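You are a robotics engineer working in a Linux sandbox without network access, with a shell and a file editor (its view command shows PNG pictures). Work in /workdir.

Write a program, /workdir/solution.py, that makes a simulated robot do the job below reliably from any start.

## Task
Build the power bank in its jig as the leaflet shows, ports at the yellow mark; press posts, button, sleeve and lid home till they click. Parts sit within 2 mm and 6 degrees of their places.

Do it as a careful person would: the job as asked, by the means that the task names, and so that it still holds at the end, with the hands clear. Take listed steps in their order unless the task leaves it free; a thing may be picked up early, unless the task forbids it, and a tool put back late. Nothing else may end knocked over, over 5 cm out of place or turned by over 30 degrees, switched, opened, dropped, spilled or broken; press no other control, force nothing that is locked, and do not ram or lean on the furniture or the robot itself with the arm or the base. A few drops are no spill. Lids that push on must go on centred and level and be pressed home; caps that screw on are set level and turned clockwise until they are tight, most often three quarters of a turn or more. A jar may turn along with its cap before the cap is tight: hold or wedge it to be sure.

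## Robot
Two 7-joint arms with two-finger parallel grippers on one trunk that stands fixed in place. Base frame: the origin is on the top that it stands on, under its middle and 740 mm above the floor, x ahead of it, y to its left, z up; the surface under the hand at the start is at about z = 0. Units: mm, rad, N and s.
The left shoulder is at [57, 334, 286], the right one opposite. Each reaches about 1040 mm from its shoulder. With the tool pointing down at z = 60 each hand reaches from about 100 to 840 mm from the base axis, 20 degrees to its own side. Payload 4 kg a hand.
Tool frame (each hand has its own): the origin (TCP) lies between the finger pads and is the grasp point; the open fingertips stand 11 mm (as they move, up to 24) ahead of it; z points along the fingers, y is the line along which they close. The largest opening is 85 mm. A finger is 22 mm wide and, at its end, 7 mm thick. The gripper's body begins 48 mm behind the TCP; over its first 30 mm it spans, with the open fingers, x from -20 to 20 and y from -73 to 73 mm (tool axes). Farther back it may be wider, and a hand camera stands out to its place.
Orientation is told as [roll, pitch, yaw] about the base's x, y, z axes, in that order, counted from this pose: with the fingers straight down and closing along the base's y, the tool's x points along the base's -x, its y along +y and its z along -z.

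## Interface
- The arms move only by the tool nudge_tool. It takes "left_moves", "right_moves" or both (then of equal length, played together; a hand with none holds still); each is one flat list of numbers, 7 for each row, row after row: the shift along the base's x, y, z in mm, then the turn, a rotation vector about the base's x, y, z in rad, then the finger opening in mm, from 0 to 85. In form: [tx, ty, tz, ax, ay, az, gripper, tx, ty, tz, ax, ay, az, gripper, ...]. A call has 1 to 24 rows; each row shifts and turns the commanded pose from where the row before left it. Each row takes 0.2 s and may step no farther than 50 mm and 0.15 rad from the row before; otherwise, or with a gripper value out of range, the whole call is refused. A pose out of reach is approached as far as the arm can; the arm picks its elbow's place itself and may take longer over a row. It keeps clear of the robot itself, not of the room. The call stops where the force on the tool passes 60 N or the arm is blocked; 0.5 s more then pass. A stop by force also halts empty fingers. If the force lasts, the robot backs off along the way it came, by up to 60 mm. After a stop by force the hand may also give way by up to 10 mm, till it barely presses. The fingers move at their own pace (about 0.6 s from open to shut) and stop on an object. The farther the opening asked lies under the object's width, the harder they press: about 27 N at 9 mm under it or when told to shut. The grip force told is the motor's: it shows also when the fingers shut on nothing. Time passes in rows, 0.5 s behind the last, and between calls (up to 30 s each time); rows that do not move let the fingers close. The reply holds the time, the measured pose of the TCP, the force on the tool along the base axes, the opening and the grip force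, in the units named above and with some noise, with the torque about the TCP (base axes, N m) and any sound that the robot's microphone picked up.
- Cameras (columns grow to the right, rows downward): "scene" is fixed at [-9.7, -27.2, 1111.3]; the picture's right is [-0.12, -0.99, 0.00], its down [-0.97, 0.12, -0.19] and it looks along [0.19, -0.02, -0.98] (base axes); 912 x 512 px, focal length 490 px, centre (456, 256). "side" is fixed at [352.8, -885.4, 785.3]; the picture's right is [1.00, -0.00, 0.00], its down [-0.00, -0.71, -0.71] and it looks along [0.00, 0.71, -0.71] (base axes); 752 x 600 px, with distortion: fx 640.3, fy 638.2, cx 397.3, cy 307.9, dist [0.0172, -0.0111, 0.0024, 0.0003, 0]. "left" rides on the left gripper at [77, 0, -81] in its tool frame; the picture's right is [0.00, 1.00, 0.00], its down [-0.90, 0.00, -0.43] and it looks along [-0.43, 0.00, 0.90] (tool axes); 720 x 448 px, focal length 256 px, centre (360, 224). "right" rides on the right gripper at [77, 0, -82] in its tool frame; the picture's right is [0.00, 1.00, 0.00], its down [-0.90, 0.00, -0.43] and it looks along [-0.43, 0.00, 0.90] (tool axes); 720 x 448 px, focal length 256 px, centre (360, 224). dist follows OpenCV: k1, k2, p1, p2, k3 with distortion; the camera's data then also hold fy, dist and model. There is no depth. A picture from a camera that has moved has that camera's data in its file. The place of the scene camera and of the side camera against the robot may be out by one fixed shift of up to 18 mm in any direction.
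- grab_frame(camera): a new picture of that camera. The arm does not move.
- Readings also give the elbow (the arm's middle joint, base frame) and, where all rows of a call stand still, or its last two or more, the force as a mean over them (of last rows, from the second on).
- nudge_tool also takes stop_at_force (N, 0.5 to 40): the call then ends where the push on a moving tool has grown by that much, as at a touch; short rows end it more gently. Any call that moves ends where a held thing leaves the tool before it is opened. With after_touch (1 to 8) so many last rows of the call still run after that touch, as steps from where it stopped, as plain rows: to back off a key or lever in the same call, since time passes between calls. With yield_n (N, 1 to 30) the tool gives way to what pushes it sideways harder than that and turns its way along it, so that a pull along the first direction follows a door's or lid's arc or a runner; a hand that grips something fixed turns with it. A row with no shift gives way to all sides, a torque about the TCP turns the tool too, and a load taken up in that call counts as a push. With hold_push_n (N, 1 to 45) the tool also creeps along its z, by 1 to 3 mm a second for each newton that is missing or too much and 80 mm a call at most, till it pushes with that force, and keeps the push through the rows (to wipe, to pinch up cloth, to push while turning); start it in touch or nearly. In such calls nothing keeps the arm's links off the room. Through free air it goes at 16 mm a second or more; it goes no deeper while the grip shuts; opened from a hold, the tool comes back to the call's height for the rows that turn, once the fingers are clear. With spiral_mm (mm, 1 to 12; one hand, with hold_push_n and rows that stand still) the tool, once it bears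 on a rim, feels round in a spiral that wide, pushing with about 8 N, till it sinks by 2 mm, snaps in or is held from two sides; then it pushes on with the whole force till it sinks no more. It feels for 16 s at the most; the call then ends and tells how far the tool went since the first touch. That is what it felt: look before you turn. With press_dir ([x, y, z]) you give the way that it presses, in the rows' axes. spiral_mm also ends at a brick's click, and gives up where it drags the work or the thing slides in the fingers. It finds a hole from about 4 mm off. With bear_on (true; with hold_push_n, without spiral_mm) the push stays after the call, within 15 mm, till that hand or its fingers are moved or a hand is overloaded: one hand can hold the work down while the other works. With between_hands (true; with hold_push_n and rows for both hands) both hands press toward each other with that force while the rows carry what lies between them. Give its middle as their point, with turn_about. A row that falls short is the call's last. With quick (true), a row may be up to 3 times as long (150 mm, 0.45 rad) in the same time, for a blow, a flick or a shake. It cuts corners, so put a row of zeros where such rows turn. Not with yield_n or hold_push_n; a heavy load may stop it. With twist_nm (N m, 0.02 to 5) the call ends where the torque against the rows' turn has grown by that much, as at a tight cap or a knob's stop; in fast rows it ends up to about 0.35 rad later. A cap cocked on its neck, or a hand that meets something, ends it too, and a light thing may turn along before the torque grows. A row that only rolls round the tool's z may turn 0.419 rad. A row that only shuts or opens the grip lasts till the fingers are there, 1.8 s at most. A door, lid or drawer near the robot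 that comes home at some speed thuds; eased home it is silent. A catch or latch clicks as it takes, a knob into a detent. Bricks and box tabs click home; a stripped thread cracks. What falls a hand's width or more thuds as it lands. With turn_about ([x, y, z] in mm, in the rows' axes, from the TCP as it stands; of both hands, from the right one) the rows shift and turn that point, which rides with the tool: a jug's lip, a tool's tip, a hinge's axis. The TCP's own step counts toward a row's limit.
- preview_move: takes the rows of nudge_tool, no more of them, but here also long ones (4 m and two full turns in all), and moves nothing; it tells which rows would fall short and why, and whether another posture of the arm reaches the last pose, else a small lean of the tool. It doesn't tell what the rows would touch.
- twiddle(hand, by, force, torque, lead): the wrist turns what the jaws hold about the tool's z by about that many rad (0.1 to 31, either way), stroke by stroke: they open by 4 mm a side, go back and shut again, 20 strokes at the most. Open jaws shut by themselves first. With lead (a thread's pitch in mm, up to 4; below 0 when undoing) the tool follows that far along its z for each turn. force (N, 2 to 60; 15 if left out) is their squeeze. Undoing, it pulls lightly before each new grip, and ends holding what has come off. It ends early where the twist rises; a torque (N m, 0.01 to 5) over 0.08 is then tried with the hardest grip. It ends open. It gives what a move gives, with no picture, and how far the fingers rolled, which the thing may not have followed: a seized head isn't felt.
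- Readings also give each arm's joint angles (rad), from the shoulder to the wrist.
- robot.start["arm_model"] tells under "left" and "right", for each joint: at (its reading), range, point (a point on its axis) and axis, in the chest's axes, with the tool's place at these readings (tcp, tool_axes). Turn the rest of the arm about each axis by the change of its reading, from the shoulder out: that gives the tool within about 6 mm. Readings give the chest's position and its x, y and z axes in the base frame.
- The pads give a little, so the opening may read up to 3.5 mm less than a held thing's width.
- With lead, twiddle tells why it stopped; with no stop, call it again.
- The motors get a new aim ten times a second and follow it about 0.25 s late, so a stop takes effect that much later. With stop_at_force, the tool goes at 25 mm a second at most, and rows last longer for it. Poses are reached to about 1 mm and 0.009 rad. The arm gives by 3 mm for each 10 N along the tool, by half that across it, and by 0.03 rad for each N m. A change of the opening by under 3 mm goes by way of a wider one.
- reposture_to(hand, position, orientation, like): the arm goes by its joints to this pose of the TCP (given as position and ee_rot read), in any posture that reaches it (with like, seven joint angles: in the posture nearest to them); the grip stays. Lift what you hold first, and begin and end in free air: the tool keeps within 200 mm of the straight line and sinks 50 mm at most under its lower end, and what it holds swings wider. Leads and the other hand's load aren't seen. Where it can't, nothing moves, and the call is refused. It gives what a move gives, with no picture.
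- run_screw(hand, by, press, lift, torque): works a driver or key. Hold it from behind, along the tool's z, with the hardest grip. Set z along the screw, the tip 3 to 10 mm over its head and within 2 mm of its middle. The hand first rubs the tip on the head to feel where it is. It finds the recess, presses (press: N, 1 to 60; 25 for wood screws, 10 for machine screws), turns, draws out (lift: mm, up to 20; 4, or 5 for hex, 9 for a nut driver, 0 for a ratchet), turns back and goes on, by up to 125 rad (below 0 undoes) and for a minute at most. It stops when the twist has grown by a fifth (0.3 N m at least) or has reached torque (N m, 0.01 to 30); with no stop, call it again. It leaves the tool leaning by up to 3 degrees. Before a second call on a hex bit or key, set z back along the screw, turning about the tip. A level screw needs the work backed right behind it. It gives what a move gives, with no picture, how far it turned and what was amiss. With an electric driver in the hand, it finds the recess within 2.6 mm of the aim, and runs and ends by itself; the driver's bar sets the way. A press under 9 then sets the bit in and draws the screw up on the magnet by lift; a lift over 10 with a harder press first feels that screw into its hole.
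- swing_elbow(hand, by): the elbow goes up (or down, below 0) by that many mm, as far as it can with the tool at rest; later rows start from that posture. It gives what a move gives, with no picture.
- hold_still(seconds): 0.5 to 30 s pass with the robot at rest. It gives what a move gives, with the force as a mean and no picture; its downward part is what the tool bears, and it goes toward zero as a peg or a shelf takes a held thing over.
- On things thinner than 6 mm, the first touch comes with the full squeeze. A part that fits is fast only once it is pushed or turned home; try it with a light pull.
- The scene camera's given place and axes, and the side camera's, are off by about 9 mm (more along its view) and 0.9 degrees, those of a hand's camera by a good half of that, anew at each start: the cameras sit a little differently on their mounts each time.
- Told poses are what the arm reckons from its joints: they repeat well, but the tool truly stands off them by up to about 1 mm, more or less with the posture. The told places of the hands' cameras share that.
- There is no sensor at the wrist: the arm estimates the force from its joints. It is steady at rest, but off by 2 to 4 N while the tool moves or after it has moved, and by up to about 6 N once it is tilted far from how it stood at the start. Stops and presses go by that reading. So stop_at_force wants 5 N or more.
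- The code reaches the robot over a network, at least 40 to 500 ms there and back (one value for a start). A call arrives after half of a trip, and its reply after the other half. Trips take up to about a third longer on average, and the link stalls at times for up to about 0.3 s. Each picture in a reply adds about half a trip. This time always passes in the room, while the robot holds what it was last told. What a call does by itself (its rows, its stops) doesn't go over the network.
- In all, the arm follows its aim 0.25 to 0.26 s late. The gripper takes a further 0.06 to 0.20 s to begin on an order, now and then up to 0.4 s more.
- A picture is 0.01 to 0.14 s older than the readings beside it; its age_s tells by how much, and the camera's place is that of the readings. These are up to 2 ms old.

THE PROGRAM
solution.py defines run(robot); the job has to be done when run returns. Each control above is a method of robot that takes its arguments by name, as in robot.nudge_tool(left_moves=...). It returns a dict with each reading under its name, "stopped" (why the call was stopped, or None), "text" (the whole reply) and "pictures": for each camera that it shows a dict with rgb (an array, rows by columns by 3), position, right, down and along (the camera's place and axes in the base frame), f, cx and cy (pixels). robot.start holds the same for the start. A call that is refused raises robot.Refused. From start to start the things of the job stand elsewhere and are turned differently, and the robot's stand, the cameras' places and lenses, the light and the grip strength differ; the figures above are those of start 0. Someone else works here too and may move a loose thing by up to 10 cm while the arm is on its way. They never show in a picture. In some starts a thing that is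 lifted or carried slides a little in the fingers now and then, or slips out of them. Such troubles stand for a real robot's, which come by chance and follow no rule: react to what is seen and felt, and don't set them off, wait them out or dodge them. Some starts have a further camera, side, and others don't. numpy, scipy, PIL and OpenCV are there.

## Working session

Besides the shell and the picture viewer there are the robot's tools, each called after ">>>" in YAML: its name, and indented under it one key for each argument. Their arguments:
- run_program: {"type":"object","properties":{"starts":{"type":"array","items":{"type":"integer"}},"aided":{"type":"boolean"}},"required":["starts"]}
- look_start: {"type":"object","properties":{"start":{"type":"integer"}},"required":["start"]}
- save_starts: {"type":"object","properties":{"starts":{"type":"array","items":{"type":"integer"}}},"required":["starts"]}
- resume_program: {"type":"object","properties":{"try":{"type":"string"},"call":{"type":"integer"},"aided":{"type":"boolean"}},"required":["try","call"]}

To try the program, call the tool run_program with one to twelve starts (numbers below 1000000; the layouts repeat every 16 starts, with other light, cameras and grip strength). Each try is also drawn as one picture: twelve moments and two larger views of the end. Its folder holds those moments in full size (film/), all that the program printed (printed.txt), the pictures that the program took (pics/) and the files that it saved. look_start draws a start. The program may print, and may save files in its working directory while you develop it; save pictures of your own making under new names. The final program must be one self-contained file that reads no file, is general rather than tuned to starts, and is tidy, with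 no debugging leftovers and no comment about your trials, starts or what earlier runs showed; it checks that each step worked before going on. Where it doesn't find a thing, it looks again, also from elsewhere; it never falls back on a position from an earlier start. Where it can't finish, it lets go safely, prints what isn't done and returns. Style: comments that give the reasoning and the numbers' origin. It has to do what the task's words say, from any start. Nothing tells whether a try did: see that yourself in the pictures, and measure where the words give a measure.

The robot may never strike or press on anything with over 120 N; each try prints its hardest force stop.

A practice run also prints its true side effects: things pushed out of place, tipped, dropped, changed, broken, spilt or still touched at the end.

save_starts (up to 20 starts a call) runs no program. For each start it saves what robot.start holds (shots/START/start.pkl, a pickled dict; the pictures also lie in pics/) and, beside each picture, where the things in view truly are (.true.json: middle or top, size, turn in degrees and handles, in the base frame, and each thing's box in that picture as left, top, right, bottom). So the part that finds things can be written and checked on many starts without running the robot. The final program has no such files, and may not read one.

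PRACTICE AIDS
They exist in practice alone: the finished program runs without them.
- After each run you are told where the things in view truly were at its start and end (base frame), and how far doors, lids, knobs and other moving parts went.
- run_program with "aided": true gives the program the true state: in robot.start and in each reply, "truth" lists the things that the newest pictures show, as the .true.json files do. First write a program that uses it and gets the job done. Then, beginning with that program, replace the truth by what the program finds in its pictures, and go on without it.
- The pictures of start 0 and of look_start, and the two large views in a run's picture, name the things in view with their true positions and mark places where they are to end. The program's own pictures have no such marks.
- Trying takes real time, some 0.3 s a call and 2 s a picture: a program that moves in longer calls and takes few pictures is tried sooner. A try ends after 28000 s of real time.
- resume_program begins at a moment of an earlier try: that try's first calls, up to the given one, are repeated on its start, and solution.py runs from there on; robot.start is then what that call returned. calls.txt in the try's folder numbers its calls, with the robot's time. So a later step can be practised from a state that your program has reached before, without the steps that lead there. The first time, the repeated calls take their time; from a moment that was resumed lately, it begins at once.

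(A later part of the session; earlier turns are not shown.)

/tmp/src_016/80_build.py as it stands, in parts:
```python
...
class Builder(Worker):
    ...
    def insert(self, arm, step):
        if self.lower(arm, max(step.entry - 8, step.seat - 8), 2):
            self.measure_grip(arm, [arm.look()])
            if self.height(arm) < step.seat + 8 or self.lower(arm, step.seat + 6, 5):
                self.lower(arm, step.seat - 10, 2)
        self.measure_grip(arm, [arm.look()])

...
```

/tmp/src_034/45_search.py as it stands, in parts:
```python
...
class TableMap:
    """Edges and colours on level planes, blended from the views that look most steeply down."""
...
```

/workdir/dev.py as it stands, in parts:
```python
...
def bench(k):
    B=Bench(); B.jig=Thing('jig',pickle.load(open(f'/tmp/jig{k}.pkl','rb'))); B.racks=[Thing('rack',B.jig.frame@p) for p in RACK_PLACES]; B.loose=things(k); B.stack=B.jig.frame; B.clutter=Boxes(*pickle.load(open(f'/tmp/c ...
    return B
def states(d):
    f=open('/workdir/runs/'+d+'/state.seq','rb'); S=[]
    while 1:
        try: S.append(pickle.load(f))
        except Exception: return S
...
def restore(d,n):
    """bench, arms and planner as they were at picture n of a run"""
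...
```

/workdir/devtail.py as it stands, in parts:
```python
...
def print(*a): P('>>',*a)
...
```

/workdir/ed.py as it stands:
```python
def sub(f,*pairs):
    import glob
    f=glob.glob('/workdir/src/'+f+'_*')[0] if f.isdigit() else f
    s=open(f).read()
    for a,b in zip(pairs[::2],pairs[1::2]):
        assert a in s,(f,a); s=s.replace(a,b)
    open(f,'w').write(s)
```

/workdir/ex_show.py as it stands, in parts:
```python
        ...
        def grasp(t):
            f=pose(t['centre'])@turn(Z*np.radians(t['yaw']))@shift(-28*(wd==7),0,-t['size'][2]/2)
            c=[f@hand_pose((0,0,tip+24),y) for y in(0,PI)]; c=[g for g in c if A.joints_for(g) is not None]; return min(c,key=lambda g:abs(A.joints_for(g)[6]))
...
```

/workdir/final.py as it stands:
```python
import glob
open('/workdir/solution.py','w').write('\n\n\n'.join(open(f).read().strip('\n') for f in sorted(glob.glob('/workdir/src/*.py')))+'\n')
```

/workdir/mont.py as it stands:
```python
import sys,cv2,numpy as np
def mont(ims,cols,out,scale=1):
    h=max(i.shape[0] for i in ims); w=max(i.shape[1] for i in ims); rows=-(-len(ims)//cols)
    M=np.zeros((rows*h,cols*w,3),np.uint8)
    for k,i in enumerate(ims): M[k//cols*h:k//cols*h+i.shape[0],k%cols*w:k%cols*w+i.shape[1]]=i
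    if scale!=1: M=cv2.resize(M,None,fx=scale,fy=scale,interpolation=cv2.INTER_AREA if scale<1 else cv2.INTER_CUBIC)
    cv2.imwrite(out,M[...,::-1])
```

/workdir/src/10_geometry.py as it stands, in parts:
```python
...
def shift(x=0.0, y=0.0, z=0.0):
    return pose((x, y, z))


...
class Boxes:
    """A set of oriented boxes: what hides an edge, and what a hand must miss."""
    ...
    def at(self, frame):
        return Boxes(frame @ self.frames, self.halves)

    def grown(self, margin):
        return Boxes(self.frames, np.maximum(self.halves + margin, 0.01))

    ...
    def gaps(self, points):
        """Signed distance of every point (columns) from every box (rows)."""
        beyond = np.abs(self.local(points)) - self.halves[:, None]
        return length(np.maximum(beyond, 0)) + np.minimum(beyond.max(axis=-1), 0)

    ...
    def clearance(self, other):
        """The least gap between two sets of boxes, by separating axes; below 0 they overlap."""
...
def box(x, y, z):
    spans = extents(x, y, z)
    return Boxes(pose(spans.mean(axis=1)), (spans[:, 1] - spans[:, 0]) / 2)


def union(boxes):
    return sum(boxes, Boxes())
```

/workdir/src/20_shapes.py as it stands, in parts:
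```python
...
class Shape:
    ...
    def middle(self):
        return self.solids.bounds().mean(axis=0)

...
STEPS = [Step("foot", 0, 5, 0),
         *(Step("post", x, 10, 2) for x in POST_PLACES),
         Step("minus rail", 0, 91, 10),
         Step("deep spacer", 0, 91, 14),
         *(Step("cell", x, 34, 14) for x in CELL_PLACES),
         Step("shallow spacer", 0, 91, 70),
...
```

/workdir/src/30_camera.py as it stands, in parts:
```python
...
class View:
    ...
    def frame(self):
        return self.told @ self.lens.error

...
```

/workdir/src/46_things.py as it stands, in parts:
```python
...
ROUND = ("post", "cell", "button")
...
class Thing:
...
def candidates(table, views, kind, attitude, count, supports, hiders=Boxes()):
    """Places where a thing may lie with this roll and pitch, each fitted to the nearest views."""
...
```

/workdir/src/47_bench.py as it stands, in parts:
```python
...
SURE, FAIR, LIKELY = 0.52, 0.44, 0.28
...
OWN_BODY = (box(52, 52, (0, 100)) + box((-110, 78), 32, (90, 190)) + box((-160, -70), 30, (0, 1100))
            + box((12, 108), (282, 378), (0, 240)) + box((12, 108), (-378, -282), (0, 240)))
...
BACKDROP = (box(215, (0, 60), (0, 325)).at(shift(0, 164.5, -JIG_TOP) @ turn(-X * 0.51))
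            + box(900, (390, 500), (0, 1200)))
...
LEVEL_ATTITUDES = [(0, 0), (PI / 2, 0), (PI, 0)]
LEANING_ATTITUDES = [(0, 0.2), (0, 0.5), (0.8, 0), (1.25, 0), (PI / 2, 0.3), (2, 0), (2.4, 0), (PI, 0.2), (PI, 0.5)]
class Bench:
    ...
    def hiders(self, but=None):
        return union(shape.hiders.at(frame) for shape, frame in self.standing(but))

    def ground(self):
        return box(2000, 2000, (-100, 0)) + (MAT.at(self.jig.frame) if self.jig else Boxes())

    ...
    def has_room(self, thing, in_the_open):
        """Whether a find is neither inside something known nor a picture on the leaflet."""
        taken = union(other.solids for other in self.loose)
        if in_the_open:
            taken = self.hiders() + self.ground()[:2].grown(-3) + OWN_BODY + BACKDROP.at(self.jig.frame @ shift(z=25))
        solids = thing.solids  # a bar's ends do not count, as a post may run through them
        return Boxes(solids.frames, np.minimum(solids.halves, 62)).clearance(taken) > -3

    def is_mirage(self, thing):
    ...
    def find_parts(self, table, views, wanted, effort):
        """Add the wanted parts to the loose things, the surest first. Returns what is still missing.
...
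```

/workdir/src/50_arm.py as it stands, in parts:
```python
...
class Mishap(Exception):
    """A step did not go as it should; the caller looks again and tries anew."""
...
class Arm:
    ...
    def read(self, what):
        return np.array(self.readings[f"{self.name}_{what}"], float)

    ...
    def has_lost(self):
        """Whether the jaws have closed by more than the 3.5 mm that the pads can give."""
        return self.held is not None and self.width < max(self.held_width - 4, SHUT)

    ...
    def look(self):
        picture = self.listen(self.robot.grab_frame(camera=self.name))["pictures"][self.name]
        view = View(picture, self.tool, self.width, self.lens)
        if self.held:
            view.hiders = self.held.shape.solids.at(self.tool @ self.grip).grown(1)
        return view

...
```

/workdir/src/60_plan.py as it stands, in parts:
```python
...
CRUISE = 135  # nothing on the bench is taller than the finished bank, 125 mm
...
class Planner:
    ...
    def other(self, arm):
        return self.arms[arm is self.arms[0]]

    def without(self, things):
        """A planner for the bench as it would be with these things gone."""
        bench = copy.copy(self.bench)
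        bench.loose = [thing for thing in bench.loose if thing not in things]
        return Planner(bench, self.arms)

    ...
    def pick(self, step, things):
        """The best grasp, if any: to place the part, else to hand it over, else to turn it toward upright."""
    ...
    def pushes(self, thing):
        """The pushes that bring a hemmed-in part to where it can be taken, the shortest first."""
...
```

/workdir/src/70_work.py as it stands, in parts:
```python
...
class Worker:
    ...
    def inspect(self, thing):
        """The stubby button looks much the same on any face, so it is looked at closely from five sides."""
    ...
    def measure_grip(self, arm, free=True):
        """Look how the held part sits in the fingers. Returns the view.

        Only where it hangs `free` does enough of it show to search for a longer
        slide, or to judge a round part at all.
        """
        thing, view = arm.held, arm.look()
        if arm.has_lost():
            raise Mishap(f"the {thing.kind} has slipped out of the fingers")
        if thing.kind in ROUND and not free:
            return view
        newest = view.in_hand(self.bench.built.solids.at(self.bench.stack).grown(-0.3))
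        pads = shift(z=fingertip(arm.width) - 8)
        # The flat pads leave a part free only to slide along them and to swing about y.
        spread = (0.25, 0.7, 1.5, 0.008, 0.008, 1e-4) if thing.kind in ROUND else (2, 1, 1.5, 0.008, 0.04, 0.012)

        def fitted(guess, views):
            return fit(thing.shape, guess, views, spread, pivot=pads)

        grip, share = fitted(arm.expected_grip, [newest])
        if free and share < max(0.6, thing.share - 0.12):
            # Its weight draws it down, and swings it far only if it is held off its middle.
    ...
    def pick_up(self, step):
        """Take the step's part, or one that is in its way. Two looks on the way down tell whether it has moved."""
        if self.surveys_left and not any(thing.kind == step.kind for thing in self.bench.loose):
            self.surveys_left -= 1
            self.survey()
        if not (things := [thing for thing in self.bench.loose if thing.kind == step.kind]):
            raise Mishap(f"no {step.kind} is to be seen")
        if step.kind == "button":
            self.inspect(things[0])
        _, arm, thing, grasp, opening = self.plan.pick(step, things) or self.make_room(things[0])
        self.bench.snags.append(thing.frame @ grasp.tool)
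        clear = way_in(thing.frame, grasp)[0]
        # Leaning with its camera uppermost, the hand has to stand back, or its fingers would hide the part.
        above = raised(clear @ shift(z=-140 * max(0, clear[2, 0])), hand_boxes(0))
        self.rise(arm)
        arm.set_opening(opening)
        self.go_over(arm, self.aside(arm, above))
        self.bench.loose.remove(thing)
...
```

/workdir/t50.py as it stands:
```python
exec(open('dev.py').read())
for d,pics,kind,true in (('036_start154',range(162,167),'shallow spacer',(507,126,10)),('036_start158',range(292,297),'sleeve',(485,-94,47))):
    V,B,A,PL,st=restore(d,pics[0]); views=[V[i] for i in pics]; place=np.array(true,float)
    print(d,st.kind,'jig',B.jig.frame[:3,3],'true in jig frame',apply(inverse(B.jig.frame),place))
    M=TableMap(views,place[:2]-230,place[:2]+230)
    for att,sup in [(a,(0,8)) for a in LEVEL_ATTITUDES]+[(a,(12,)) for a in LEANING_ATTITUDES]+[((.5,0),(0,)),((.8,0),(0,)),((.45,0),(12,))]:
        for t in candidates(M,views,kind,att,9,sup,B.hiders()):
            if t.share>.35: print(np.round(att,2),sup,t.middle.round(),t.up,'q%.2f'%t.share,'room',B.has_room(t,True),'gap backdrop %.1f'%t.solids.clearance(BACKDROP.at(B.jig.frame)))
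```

```bash
cd /workdir && rm -rf /tmp/src_036 && cp -r src /tmp/src_036 && cat > /tmp/e1.py <<'E'
import sys; sys.path.insert(0,'/workdir')
from ed import sub
sub('47','''        taken = union(other.solids for other in self.loose)
        if in_the_open:
            taken = self.hiders() + self.ground()[:2].grown(-3) + OWN_BODY + BACKDROP.at(self.jig.frame @ shift(z=25))
        solids = thing.solids  # a bar's ends do not count, as a post may run through them
        return Boxes(solids.frames, np.minimum(solids.halves, 62)).clearance(taken) > -3
''','''        taken, leaflet = union(other.solids for other in self.loose), BACKDROP.at(self.jig.frame)
        if in_the_open:
            taken = self.hiders() + self.ground()[:2].grown(-3) + OWN_BODY
        if thing.share < SURE or not self.first_views:  # only a part that has fallen can be that close to it
            taken += leaflet.at(shift(z=25))
        # A bar's ends do not count, as a post may run through them.
        core = Boxes(thing.solids.frames, np.minimum(thing.solids.halves, 62))
        return core.clearance(taken) > -3 and leaflet.gaps(thing.middle).min() > 1
''')
sub('70','''        Only where it hangs `free` does enough of it show to search for a longer
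        slide, or to judge a round part at all.
        """
        thing, view = arm.held, arm.look()
        if arm.has_lost():
            raise Mishap(f"the {thing.kind} has slipped out of the fingers")
        if thing.kind in ROUND and not free:
            return view
''','''        Only where it hangs `free` does enough of it show to search for a longer
        slide, or to judge a round part at all. Held by its plate, the board is
        seen edge-on and cannot be judged either.
        """
        thing, view = arm.held, arm.look()
        if arm.has_lost():
            raise Mishap(f"the {thing.kind} has slipped out of the fingers")
        if (thing.kind in ROUND and not free) or (thing.kind == "board" and arm.width < 2.5):
            thing.frame = arm.tool @ arm.grip
            return view
''','''        if step.kind == "button":
            self.inspect(things[0])
''','''        # One that has fallen on or beside the stack comes first, as it is in the way of the others.
        room = box(110, 80, CRUISE).at(self.bench.stack)
        things = [thing for thing in things if thing.solids.clearance(room) < 0] or things
        if step.kind == "button":
            self.inspect(things[0])
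''')
E
python /tmp/e1.py && sed -n 60,173p src/10_geometry.py; python t50.py | sort | uniq | head -40; grep -h "w[0-9]\.[0-9] " runs/035*/log.txt | grep -o "w[0-9]\.[0-9]" | sort | uniq -c
```

```text
    return Rotation.from_matrix(frame[:3, :3]).as_rotvec()


def turn_about(point, vector):
    return pose(point) @ turn(vector) @ pose(-np.asarray(point))


def inverse(frame):
    return pose(-frame[:3, :3].T @ frame[:3, 3], frame[:3, :3].T)


def apply(frame, points):
    return np.asarray(points, float) @ frame[:3, :3].T + frame[:3, 3]


def swing(a, b):
    """The shortest turn, as a rotation vector, that takes direction a to b."""
    normal = np.cross(a, b)
    return unit(normal) * np.arctan2(length(normal), np.dot(a, b))


def yaw_of(frame):
    return np.arctan2(frame[1, 0], frame[0, 0])


def tilt_of(frame):
    return np.arccos(np.clip(frame[2, 2], -1, 1))


CORNERS = np.array(list(itertools.product((-1.0, 1.0), repeat=3)))


class Boxes:
    """A set of oriented boxes: what hides an edge, and what a hand must miss."""

    def __init__(self, frames=(), halves=()):
        self.frames = np.reshape(frames, (-1, 4, 4))
        self.halves = np.reshape(halves, (-1, 3))

    def __add__(self, other):
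        return Boxes(np.concatenate([self.frames, other.frames]),
                     np.concatenate([self.halves, other.halves]))

    def __getitem__(self, which):
        return Boxes(self.frames[which], self.halves[which])

    @property
    def middles(self):
        return self.frames[:, :3, 3]

    def at(self, frame):
        return Boxes(frame @ self.frames, self.halves)

    def grown(self, margin):
        return Boxes(self.frames, np.maximum(self.halves + margin, 0.01))

    def corners(self):
        offsets = (CORNERS * self.halves[:, None]) @ self.frames[:, :3, :3].transpose(0, 2, 1)
        return offsets + self.frames[:, None, :3, 3]

    def bounds(self):
        corners = self.corners().reshape(-1, 3)
        return np.array([corners.min(axis=0), corners.max(axis=0)])

    def local(self, points):
        return (np.reshape(points, (1, -1, 3)) - self.frames[:, None, :3, 3]) @ self.frames[:, :3, :3]

    def gaps(self, points):
        """Signed distance of every point (columns) from every box (rows)."""
        beyond = np.abs(self.local(points)) - self.halves[:, None]
        return length(np.maximum(beyond, 0)) + np.minimum(beyond.max(axis=-1), 0)

    def heights(self, points):
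        """The top of the highest of these level boxes over or under each point."""
        over = (np.abs(self.local(points)) < self.halves[:, None])[..., :2].all(axis=-1)
        return (over * (self.frames[:, 2, 3] + self.halves[:, 2])[:, None]).max(axis=0, initial=0)

    def near(self, points, radius):
        return self[self.gaps(points).min(axis=1) < radius]

    def clearance(self, other):
        """The least gap between two sets of boxes, by separating axes; below 0 they overlap."""
        mine, theirs = np.broadcast_arrays(self.frames[:, None], other.frames[None])
        a, b = mine[..., :3, :3].swapaxes(-1, -2), theirs[..., :3, :3].swapaxes(-1, -2)
        crossed = np.cross(a[:, :, :, None], b[:, :, None]).reshape(*a.shape[:2], 9, 3) + 1e-6 * X
        axes = np.concatenate([a, b, unit(crossed)], axis=2)
        apart = np.abs(axes @ (mine - theirs)[..., :3, 3:])
        reach = (np.abs(axes @ mine[..., :3, :3]) @ self.halves[:, None, :, None]
                 + np.abs(axes @ theirs[..., :3, :3]) @ other.halves[None, :, :, None])
        return (apart - reach).max(axis=2).min(initial=1e3)

    def hide(self, eye, points):
        """Which points have a box between them and the eye (slab test)."""
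        start = self.local(eye)
        ray = self.local(points) - start
        ray[np.abs(ray) < 1e-9] = 1e-9
        a, b = (-self.halves[:, None] - start) / ray, (self.halves[:, None] - start) / ray
        enter, leave = np.minimum(a, b).max(axis=-1), np.maximum(a, b).min(axis=-1)
        return ((enter < leave) & (enter < 1) & (leave > 0)).any(axis=0)


def extents(*spans):
    """Each extent is given as a (low, high) pair, or as a half size."""
    return np.array([np.sort(s) if np.ndim(s) else (-s, s) for s in spans], float)


def box(x, y, z):
    spans = extents(x, y, z)
    return Boxes(pose(spans.mean(axis=1)), (spans[:, 1] - spans[:, 0]) / 2)


def union(boxes):
    return sum(boxes, Boxes())

036_start154 shallow spacer jig [330.23 -99.18  22.  ] true in jig frame [-224.9   177.13  -11.99]
036_start158 sleeve jig [329.81  50.52  22.01] true in jig frame [144.31 155.39  25.  ]
[0 0] (0, 8) [465. 139.  14.] [0.04 0.01 1.  ] q0.44 room False gap backdrop -10.4
[0 0] (0, 8) [486. 133.  13.] [0.04 0.02 1.  ] q0.53 room False gap backdrop -16.4
[0 0] (0, 8) [507. 127.  13.] [0.04 0.03 1.  ] q0.70 room False gap backdrop -18.8
[0 0] (0, 8) [528. 121.  12.] [0.04 0.03 1.  ] q0.50 room False gap backdrop -18.8
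[0 0] (0, 8) [550. 115.  11.] [0.04 0.04 1.  ] q0.42 room False gap backdrop -18.7
[0.  0.2] (12,) [507. 127.  13.] [-0.04 -0.04  1.  ] q0.69 room False gap backdrop -18.8
[0.45 0.  ] (12,) [355. 259.  13.] [0.01 0.28 0.96] q0.64 room False gap backdrop 141.8
[0.45 0.  ] (12,) [465. 139.  14.] [-0.04 -0.03  1.  ] q0.44 room False gap backdrop -10.6
[0.45 0.  ] (12,) [486. -94.  46.] [0.   0.8  0.61] q0.60 room False gap backdrop -2.1
[0.45 0.  ] (12,) [486. 133.  13.] [-0.04 -0.02  1.  ] q0.52 room False gap backdrop -16.4
[0.45 0.  ] (12,) [507. 127.  13.] [-0.04 -0.04  1.  ] q0.69 room False gap backdrop -18.8
[0.45 0.  ] (12,) [528. 121.  12.] [-0.04 -0.03  1.  ] q0.50 room False gap backdrop -18.8
[0.5 0. ] (0,) [465. 139.  14.] [-0.04 -0.02  1.  ] q0.44 room False gap backdrop -10.5
[0.5 0. ] (0,) [486. -94.  46.] [0.   0.8  0.61] q0.60 room False gap backdrop -2.1
[0.5 0. ] (0,) [486. 133.  13.] [-0.04 -0.02  1.  ] q0.52 room False gap backdrop -16.4
[0.5 0. ] (0,) [507. 127.  13.] [-0.04 -0.02  1.  ] q0.70 room False gap backdrop -18.8
[0.5 0. ] (0,) [528. 121.  12.] [-0.04 -0.04  1.  ] q0.50 room False gap backdrop -18.8
[0.5 0. ] (0,) [550. 115.  11.] [-0.04 -0.05  1.  ] q0.42 room False gap backdrop -18.7
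[0.8 0. ] (0,) [465. 139.  14.] [-0.04 -0.01  1.  ] q0.44 room False gap backdrop -10.4
[0.8 0. ] (0,) [486. -94.  46.] [0.   0.8  0.61] q0.60 room False gap backdrop -2.1
[0.8 0. ] (0,) [486. 133.  13.] [-0.04 -0.02  1.  ] q0.52 room False gap backdrop -16.4
[0.8 0. ] (0,) [507. 127.  13.] [-0.04 -0.02  1.  ] q0.70 room False gap backdrop -18.8
[0.8 0. ] (0,) [528. 121.  12.] [-0.04 -0.05  1.  ] q0.50 room False gap backdrop -18.7
[0.8 0. ] (12,) [486. -94.  46.] [0.   0.8  0.61] q0.60 room False gap backdrop -2.1
[0.8 0. ] (12,) [486. 133.  13.] [-0.04 -0.04  1.  ] q0.51 room False gap backdrop -16.6
[0.8 0. ] (12,) [507. 127.  13.] [-0.04  0.06  1.  ] q0.69 room False gap backdrop -18.6
[1.25 0.  ] (12,) [486. -94.  46.] [0.   0.8  0.61] q0.60 room False gap backdrop -2.1
[1.57 0.  ] (0, 8) [488. -93.  27.] [-0.01  0.97  0.25] q0.40 room False gap backdrop -23.6
[2 0] (12,) [486. -94.  46.] [-0.    0.8  -0.61] q0.61 room False gap backdrop -2.1
[2.4 0. ] (12,) [486. -94.  46.] [-0.    0.8  -0.61] q0.61 room False gap backdrop -2.1
      2 w2.3
      6 w6.7
     28 w6.8
     35 w6.9
      1 w7.0
     50 w7.9
     20 w8.0
     50 w8.1
```

```bash
cd /workdir && cat > t51.py <<'E'
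exec(open('dev.py').read())
for d,pics,kind,true in (('036_start154',range(162,167),'shallow spacer',(507,126,10)),('036_start158',range(292,297),'sleeve',(485,-94,47))):
    V,B,A,PL,st=restore(d,pics[0]); views=[V[i] for i in pics]; place=np.array(true,float)
    B.first_views=V[:26]; B.first_places=[(k,Thing(k,f).middle) for k,f,q in states(d)[0]['loose']]
    for a in A: a.held=None
    B.loose=[t for t in B.loose if t.kind!=kind]
    M=TableMap(views,place[:2]-230,place[:2]+230)
    print(d,B.find_parts(M,views,[kind],1)); t=B.loose[-1]; print(t.kind,t.middle,t.up,t.share)
    p=PL.pick(st,[t]); print('pick',p and (p.cost,p.arm.name,(t.frame@p.grasp.tool)[:3]))
    if not p: print('push',next(PL.without([t]).pushes(t),None))
    # false finds of any kind close to the leaflet
    L=BACKDROP.at(B.jig.frame)
    for k in dict.fromkeys(s.kind for s in STEPS):
        F=[c for att,sup in [(a,(0,8)) for a in LEVEL_ATTITUDES]+[(a,(12,)) for a in LEANING_ATTITUDES]+[(a,(90,)) for a in LEANING_ATTITUDES[2:4]] for c in candidates(M,views,k,att,6,sup,B.hiders())]
        F=sorted([(round(float(c.share),2),c.middle.astype(int).tolist(),round(float(L.gaps(c.middle).min()),1)) for c in F if c.solids.clearance(L.at(shift(z=25)))<0])[::-1][:2]
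        print('  ',k,F,flush=True)
E
time python t51.py
```

```text
036_start154 Counter()
shallow spacer [507.35 126.84  12.32] [0.06 0.02 1.  ] 0.6648770835017529
pick (np.float64(4.592202267319131), 'right', array([[ -0.96,   0.27,  -0.07, 479.78],
       [  0.27,   0.96,  -0.  , 134.94],
       [  0.06,  -0.02,  -1.  ,  32.96]]))
   foot [(0.24, [507, 127, 9], 11.3), (0.21, [507, 127, 13], 11.3)]
   post []
   minus rail [(0.19, [507, 126, 16], 10.8), (0.16, [488, 132, 17], 20.7)]
   deep spacer [(0.22, [491, 133, 7], 18.2), (0.17, [493, 132, 8], 17.2)]
   cell []
   shallow spacer [(0.64, [507, 126, 12], 10.7), (0.63, [507, 126, 12], 10.6)]
   plus rail [(0.17, [507, 126, 16], 10.8)]
   board [(0.23, [507, 126, 12], 10.8), (0.22, [507, 127, 23], 11.0)]
   button []
   sleeve []
   lid [(0.35, [510, 125, 12], 9.1), (0.34, [605, -14, 105], -14.5)]
036_start158 Counter()
sleeve [485.81 -93.7   45.81] [0.   0.8  0.61] 0.6035647495358657
pick None
push Push(arm=<__main__.Arm object at 0x7fe76635b100>, start=array([[   0.  ,    0.99,    0.12,  488.42],
       [   1.  ,   -0.  ,   -0.  , -194.7 ],
       [  -0.  ,    0.12,   -0.99,   56.83],
       [   0.  ,    0.  ,    0.  ,    1.  ]]), way=array([ 0.07, 50.  ,  0.  ]))
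   foot []
   post []
   minus rail [(0.74, [513, -98, 42], 4.1), (0.59, [512, -85, 38], 2.8)]
   deep spacer []
   cell []
   shallow spacer [(0.4, [541, 31, 87], 1.3), (0.37, [542, 25, 94], 3.7)]
   plus rail []
   board [(0.18, [559, -28, 97], -9.5)]
   button []
   sleeve [(0.61, [485, -93, 45], 29.6), (0.61, [485, -93, 45], 29.6)]
   lid [(0.37, [545, 18, 104], 6.6), (0.37, [537, 55, 101], 12.1)]
real	9m10.572s
user	11m51.664s
sys	0m0.950s
```

```bash
cd /workdir && awk 'length>120' src/*.py; python final.py && python -m py_compile solution.py && python -c "import solution; print('ok')" && (python -m pyflakes solution.py 2>/dev/null || true); grep -n "truth\|open(\|pickle" solution.py; md5sum solution.py
```

```text
ok
79ee6853d3ed9ce075df0ad0c22ba9bf  solution.py
```

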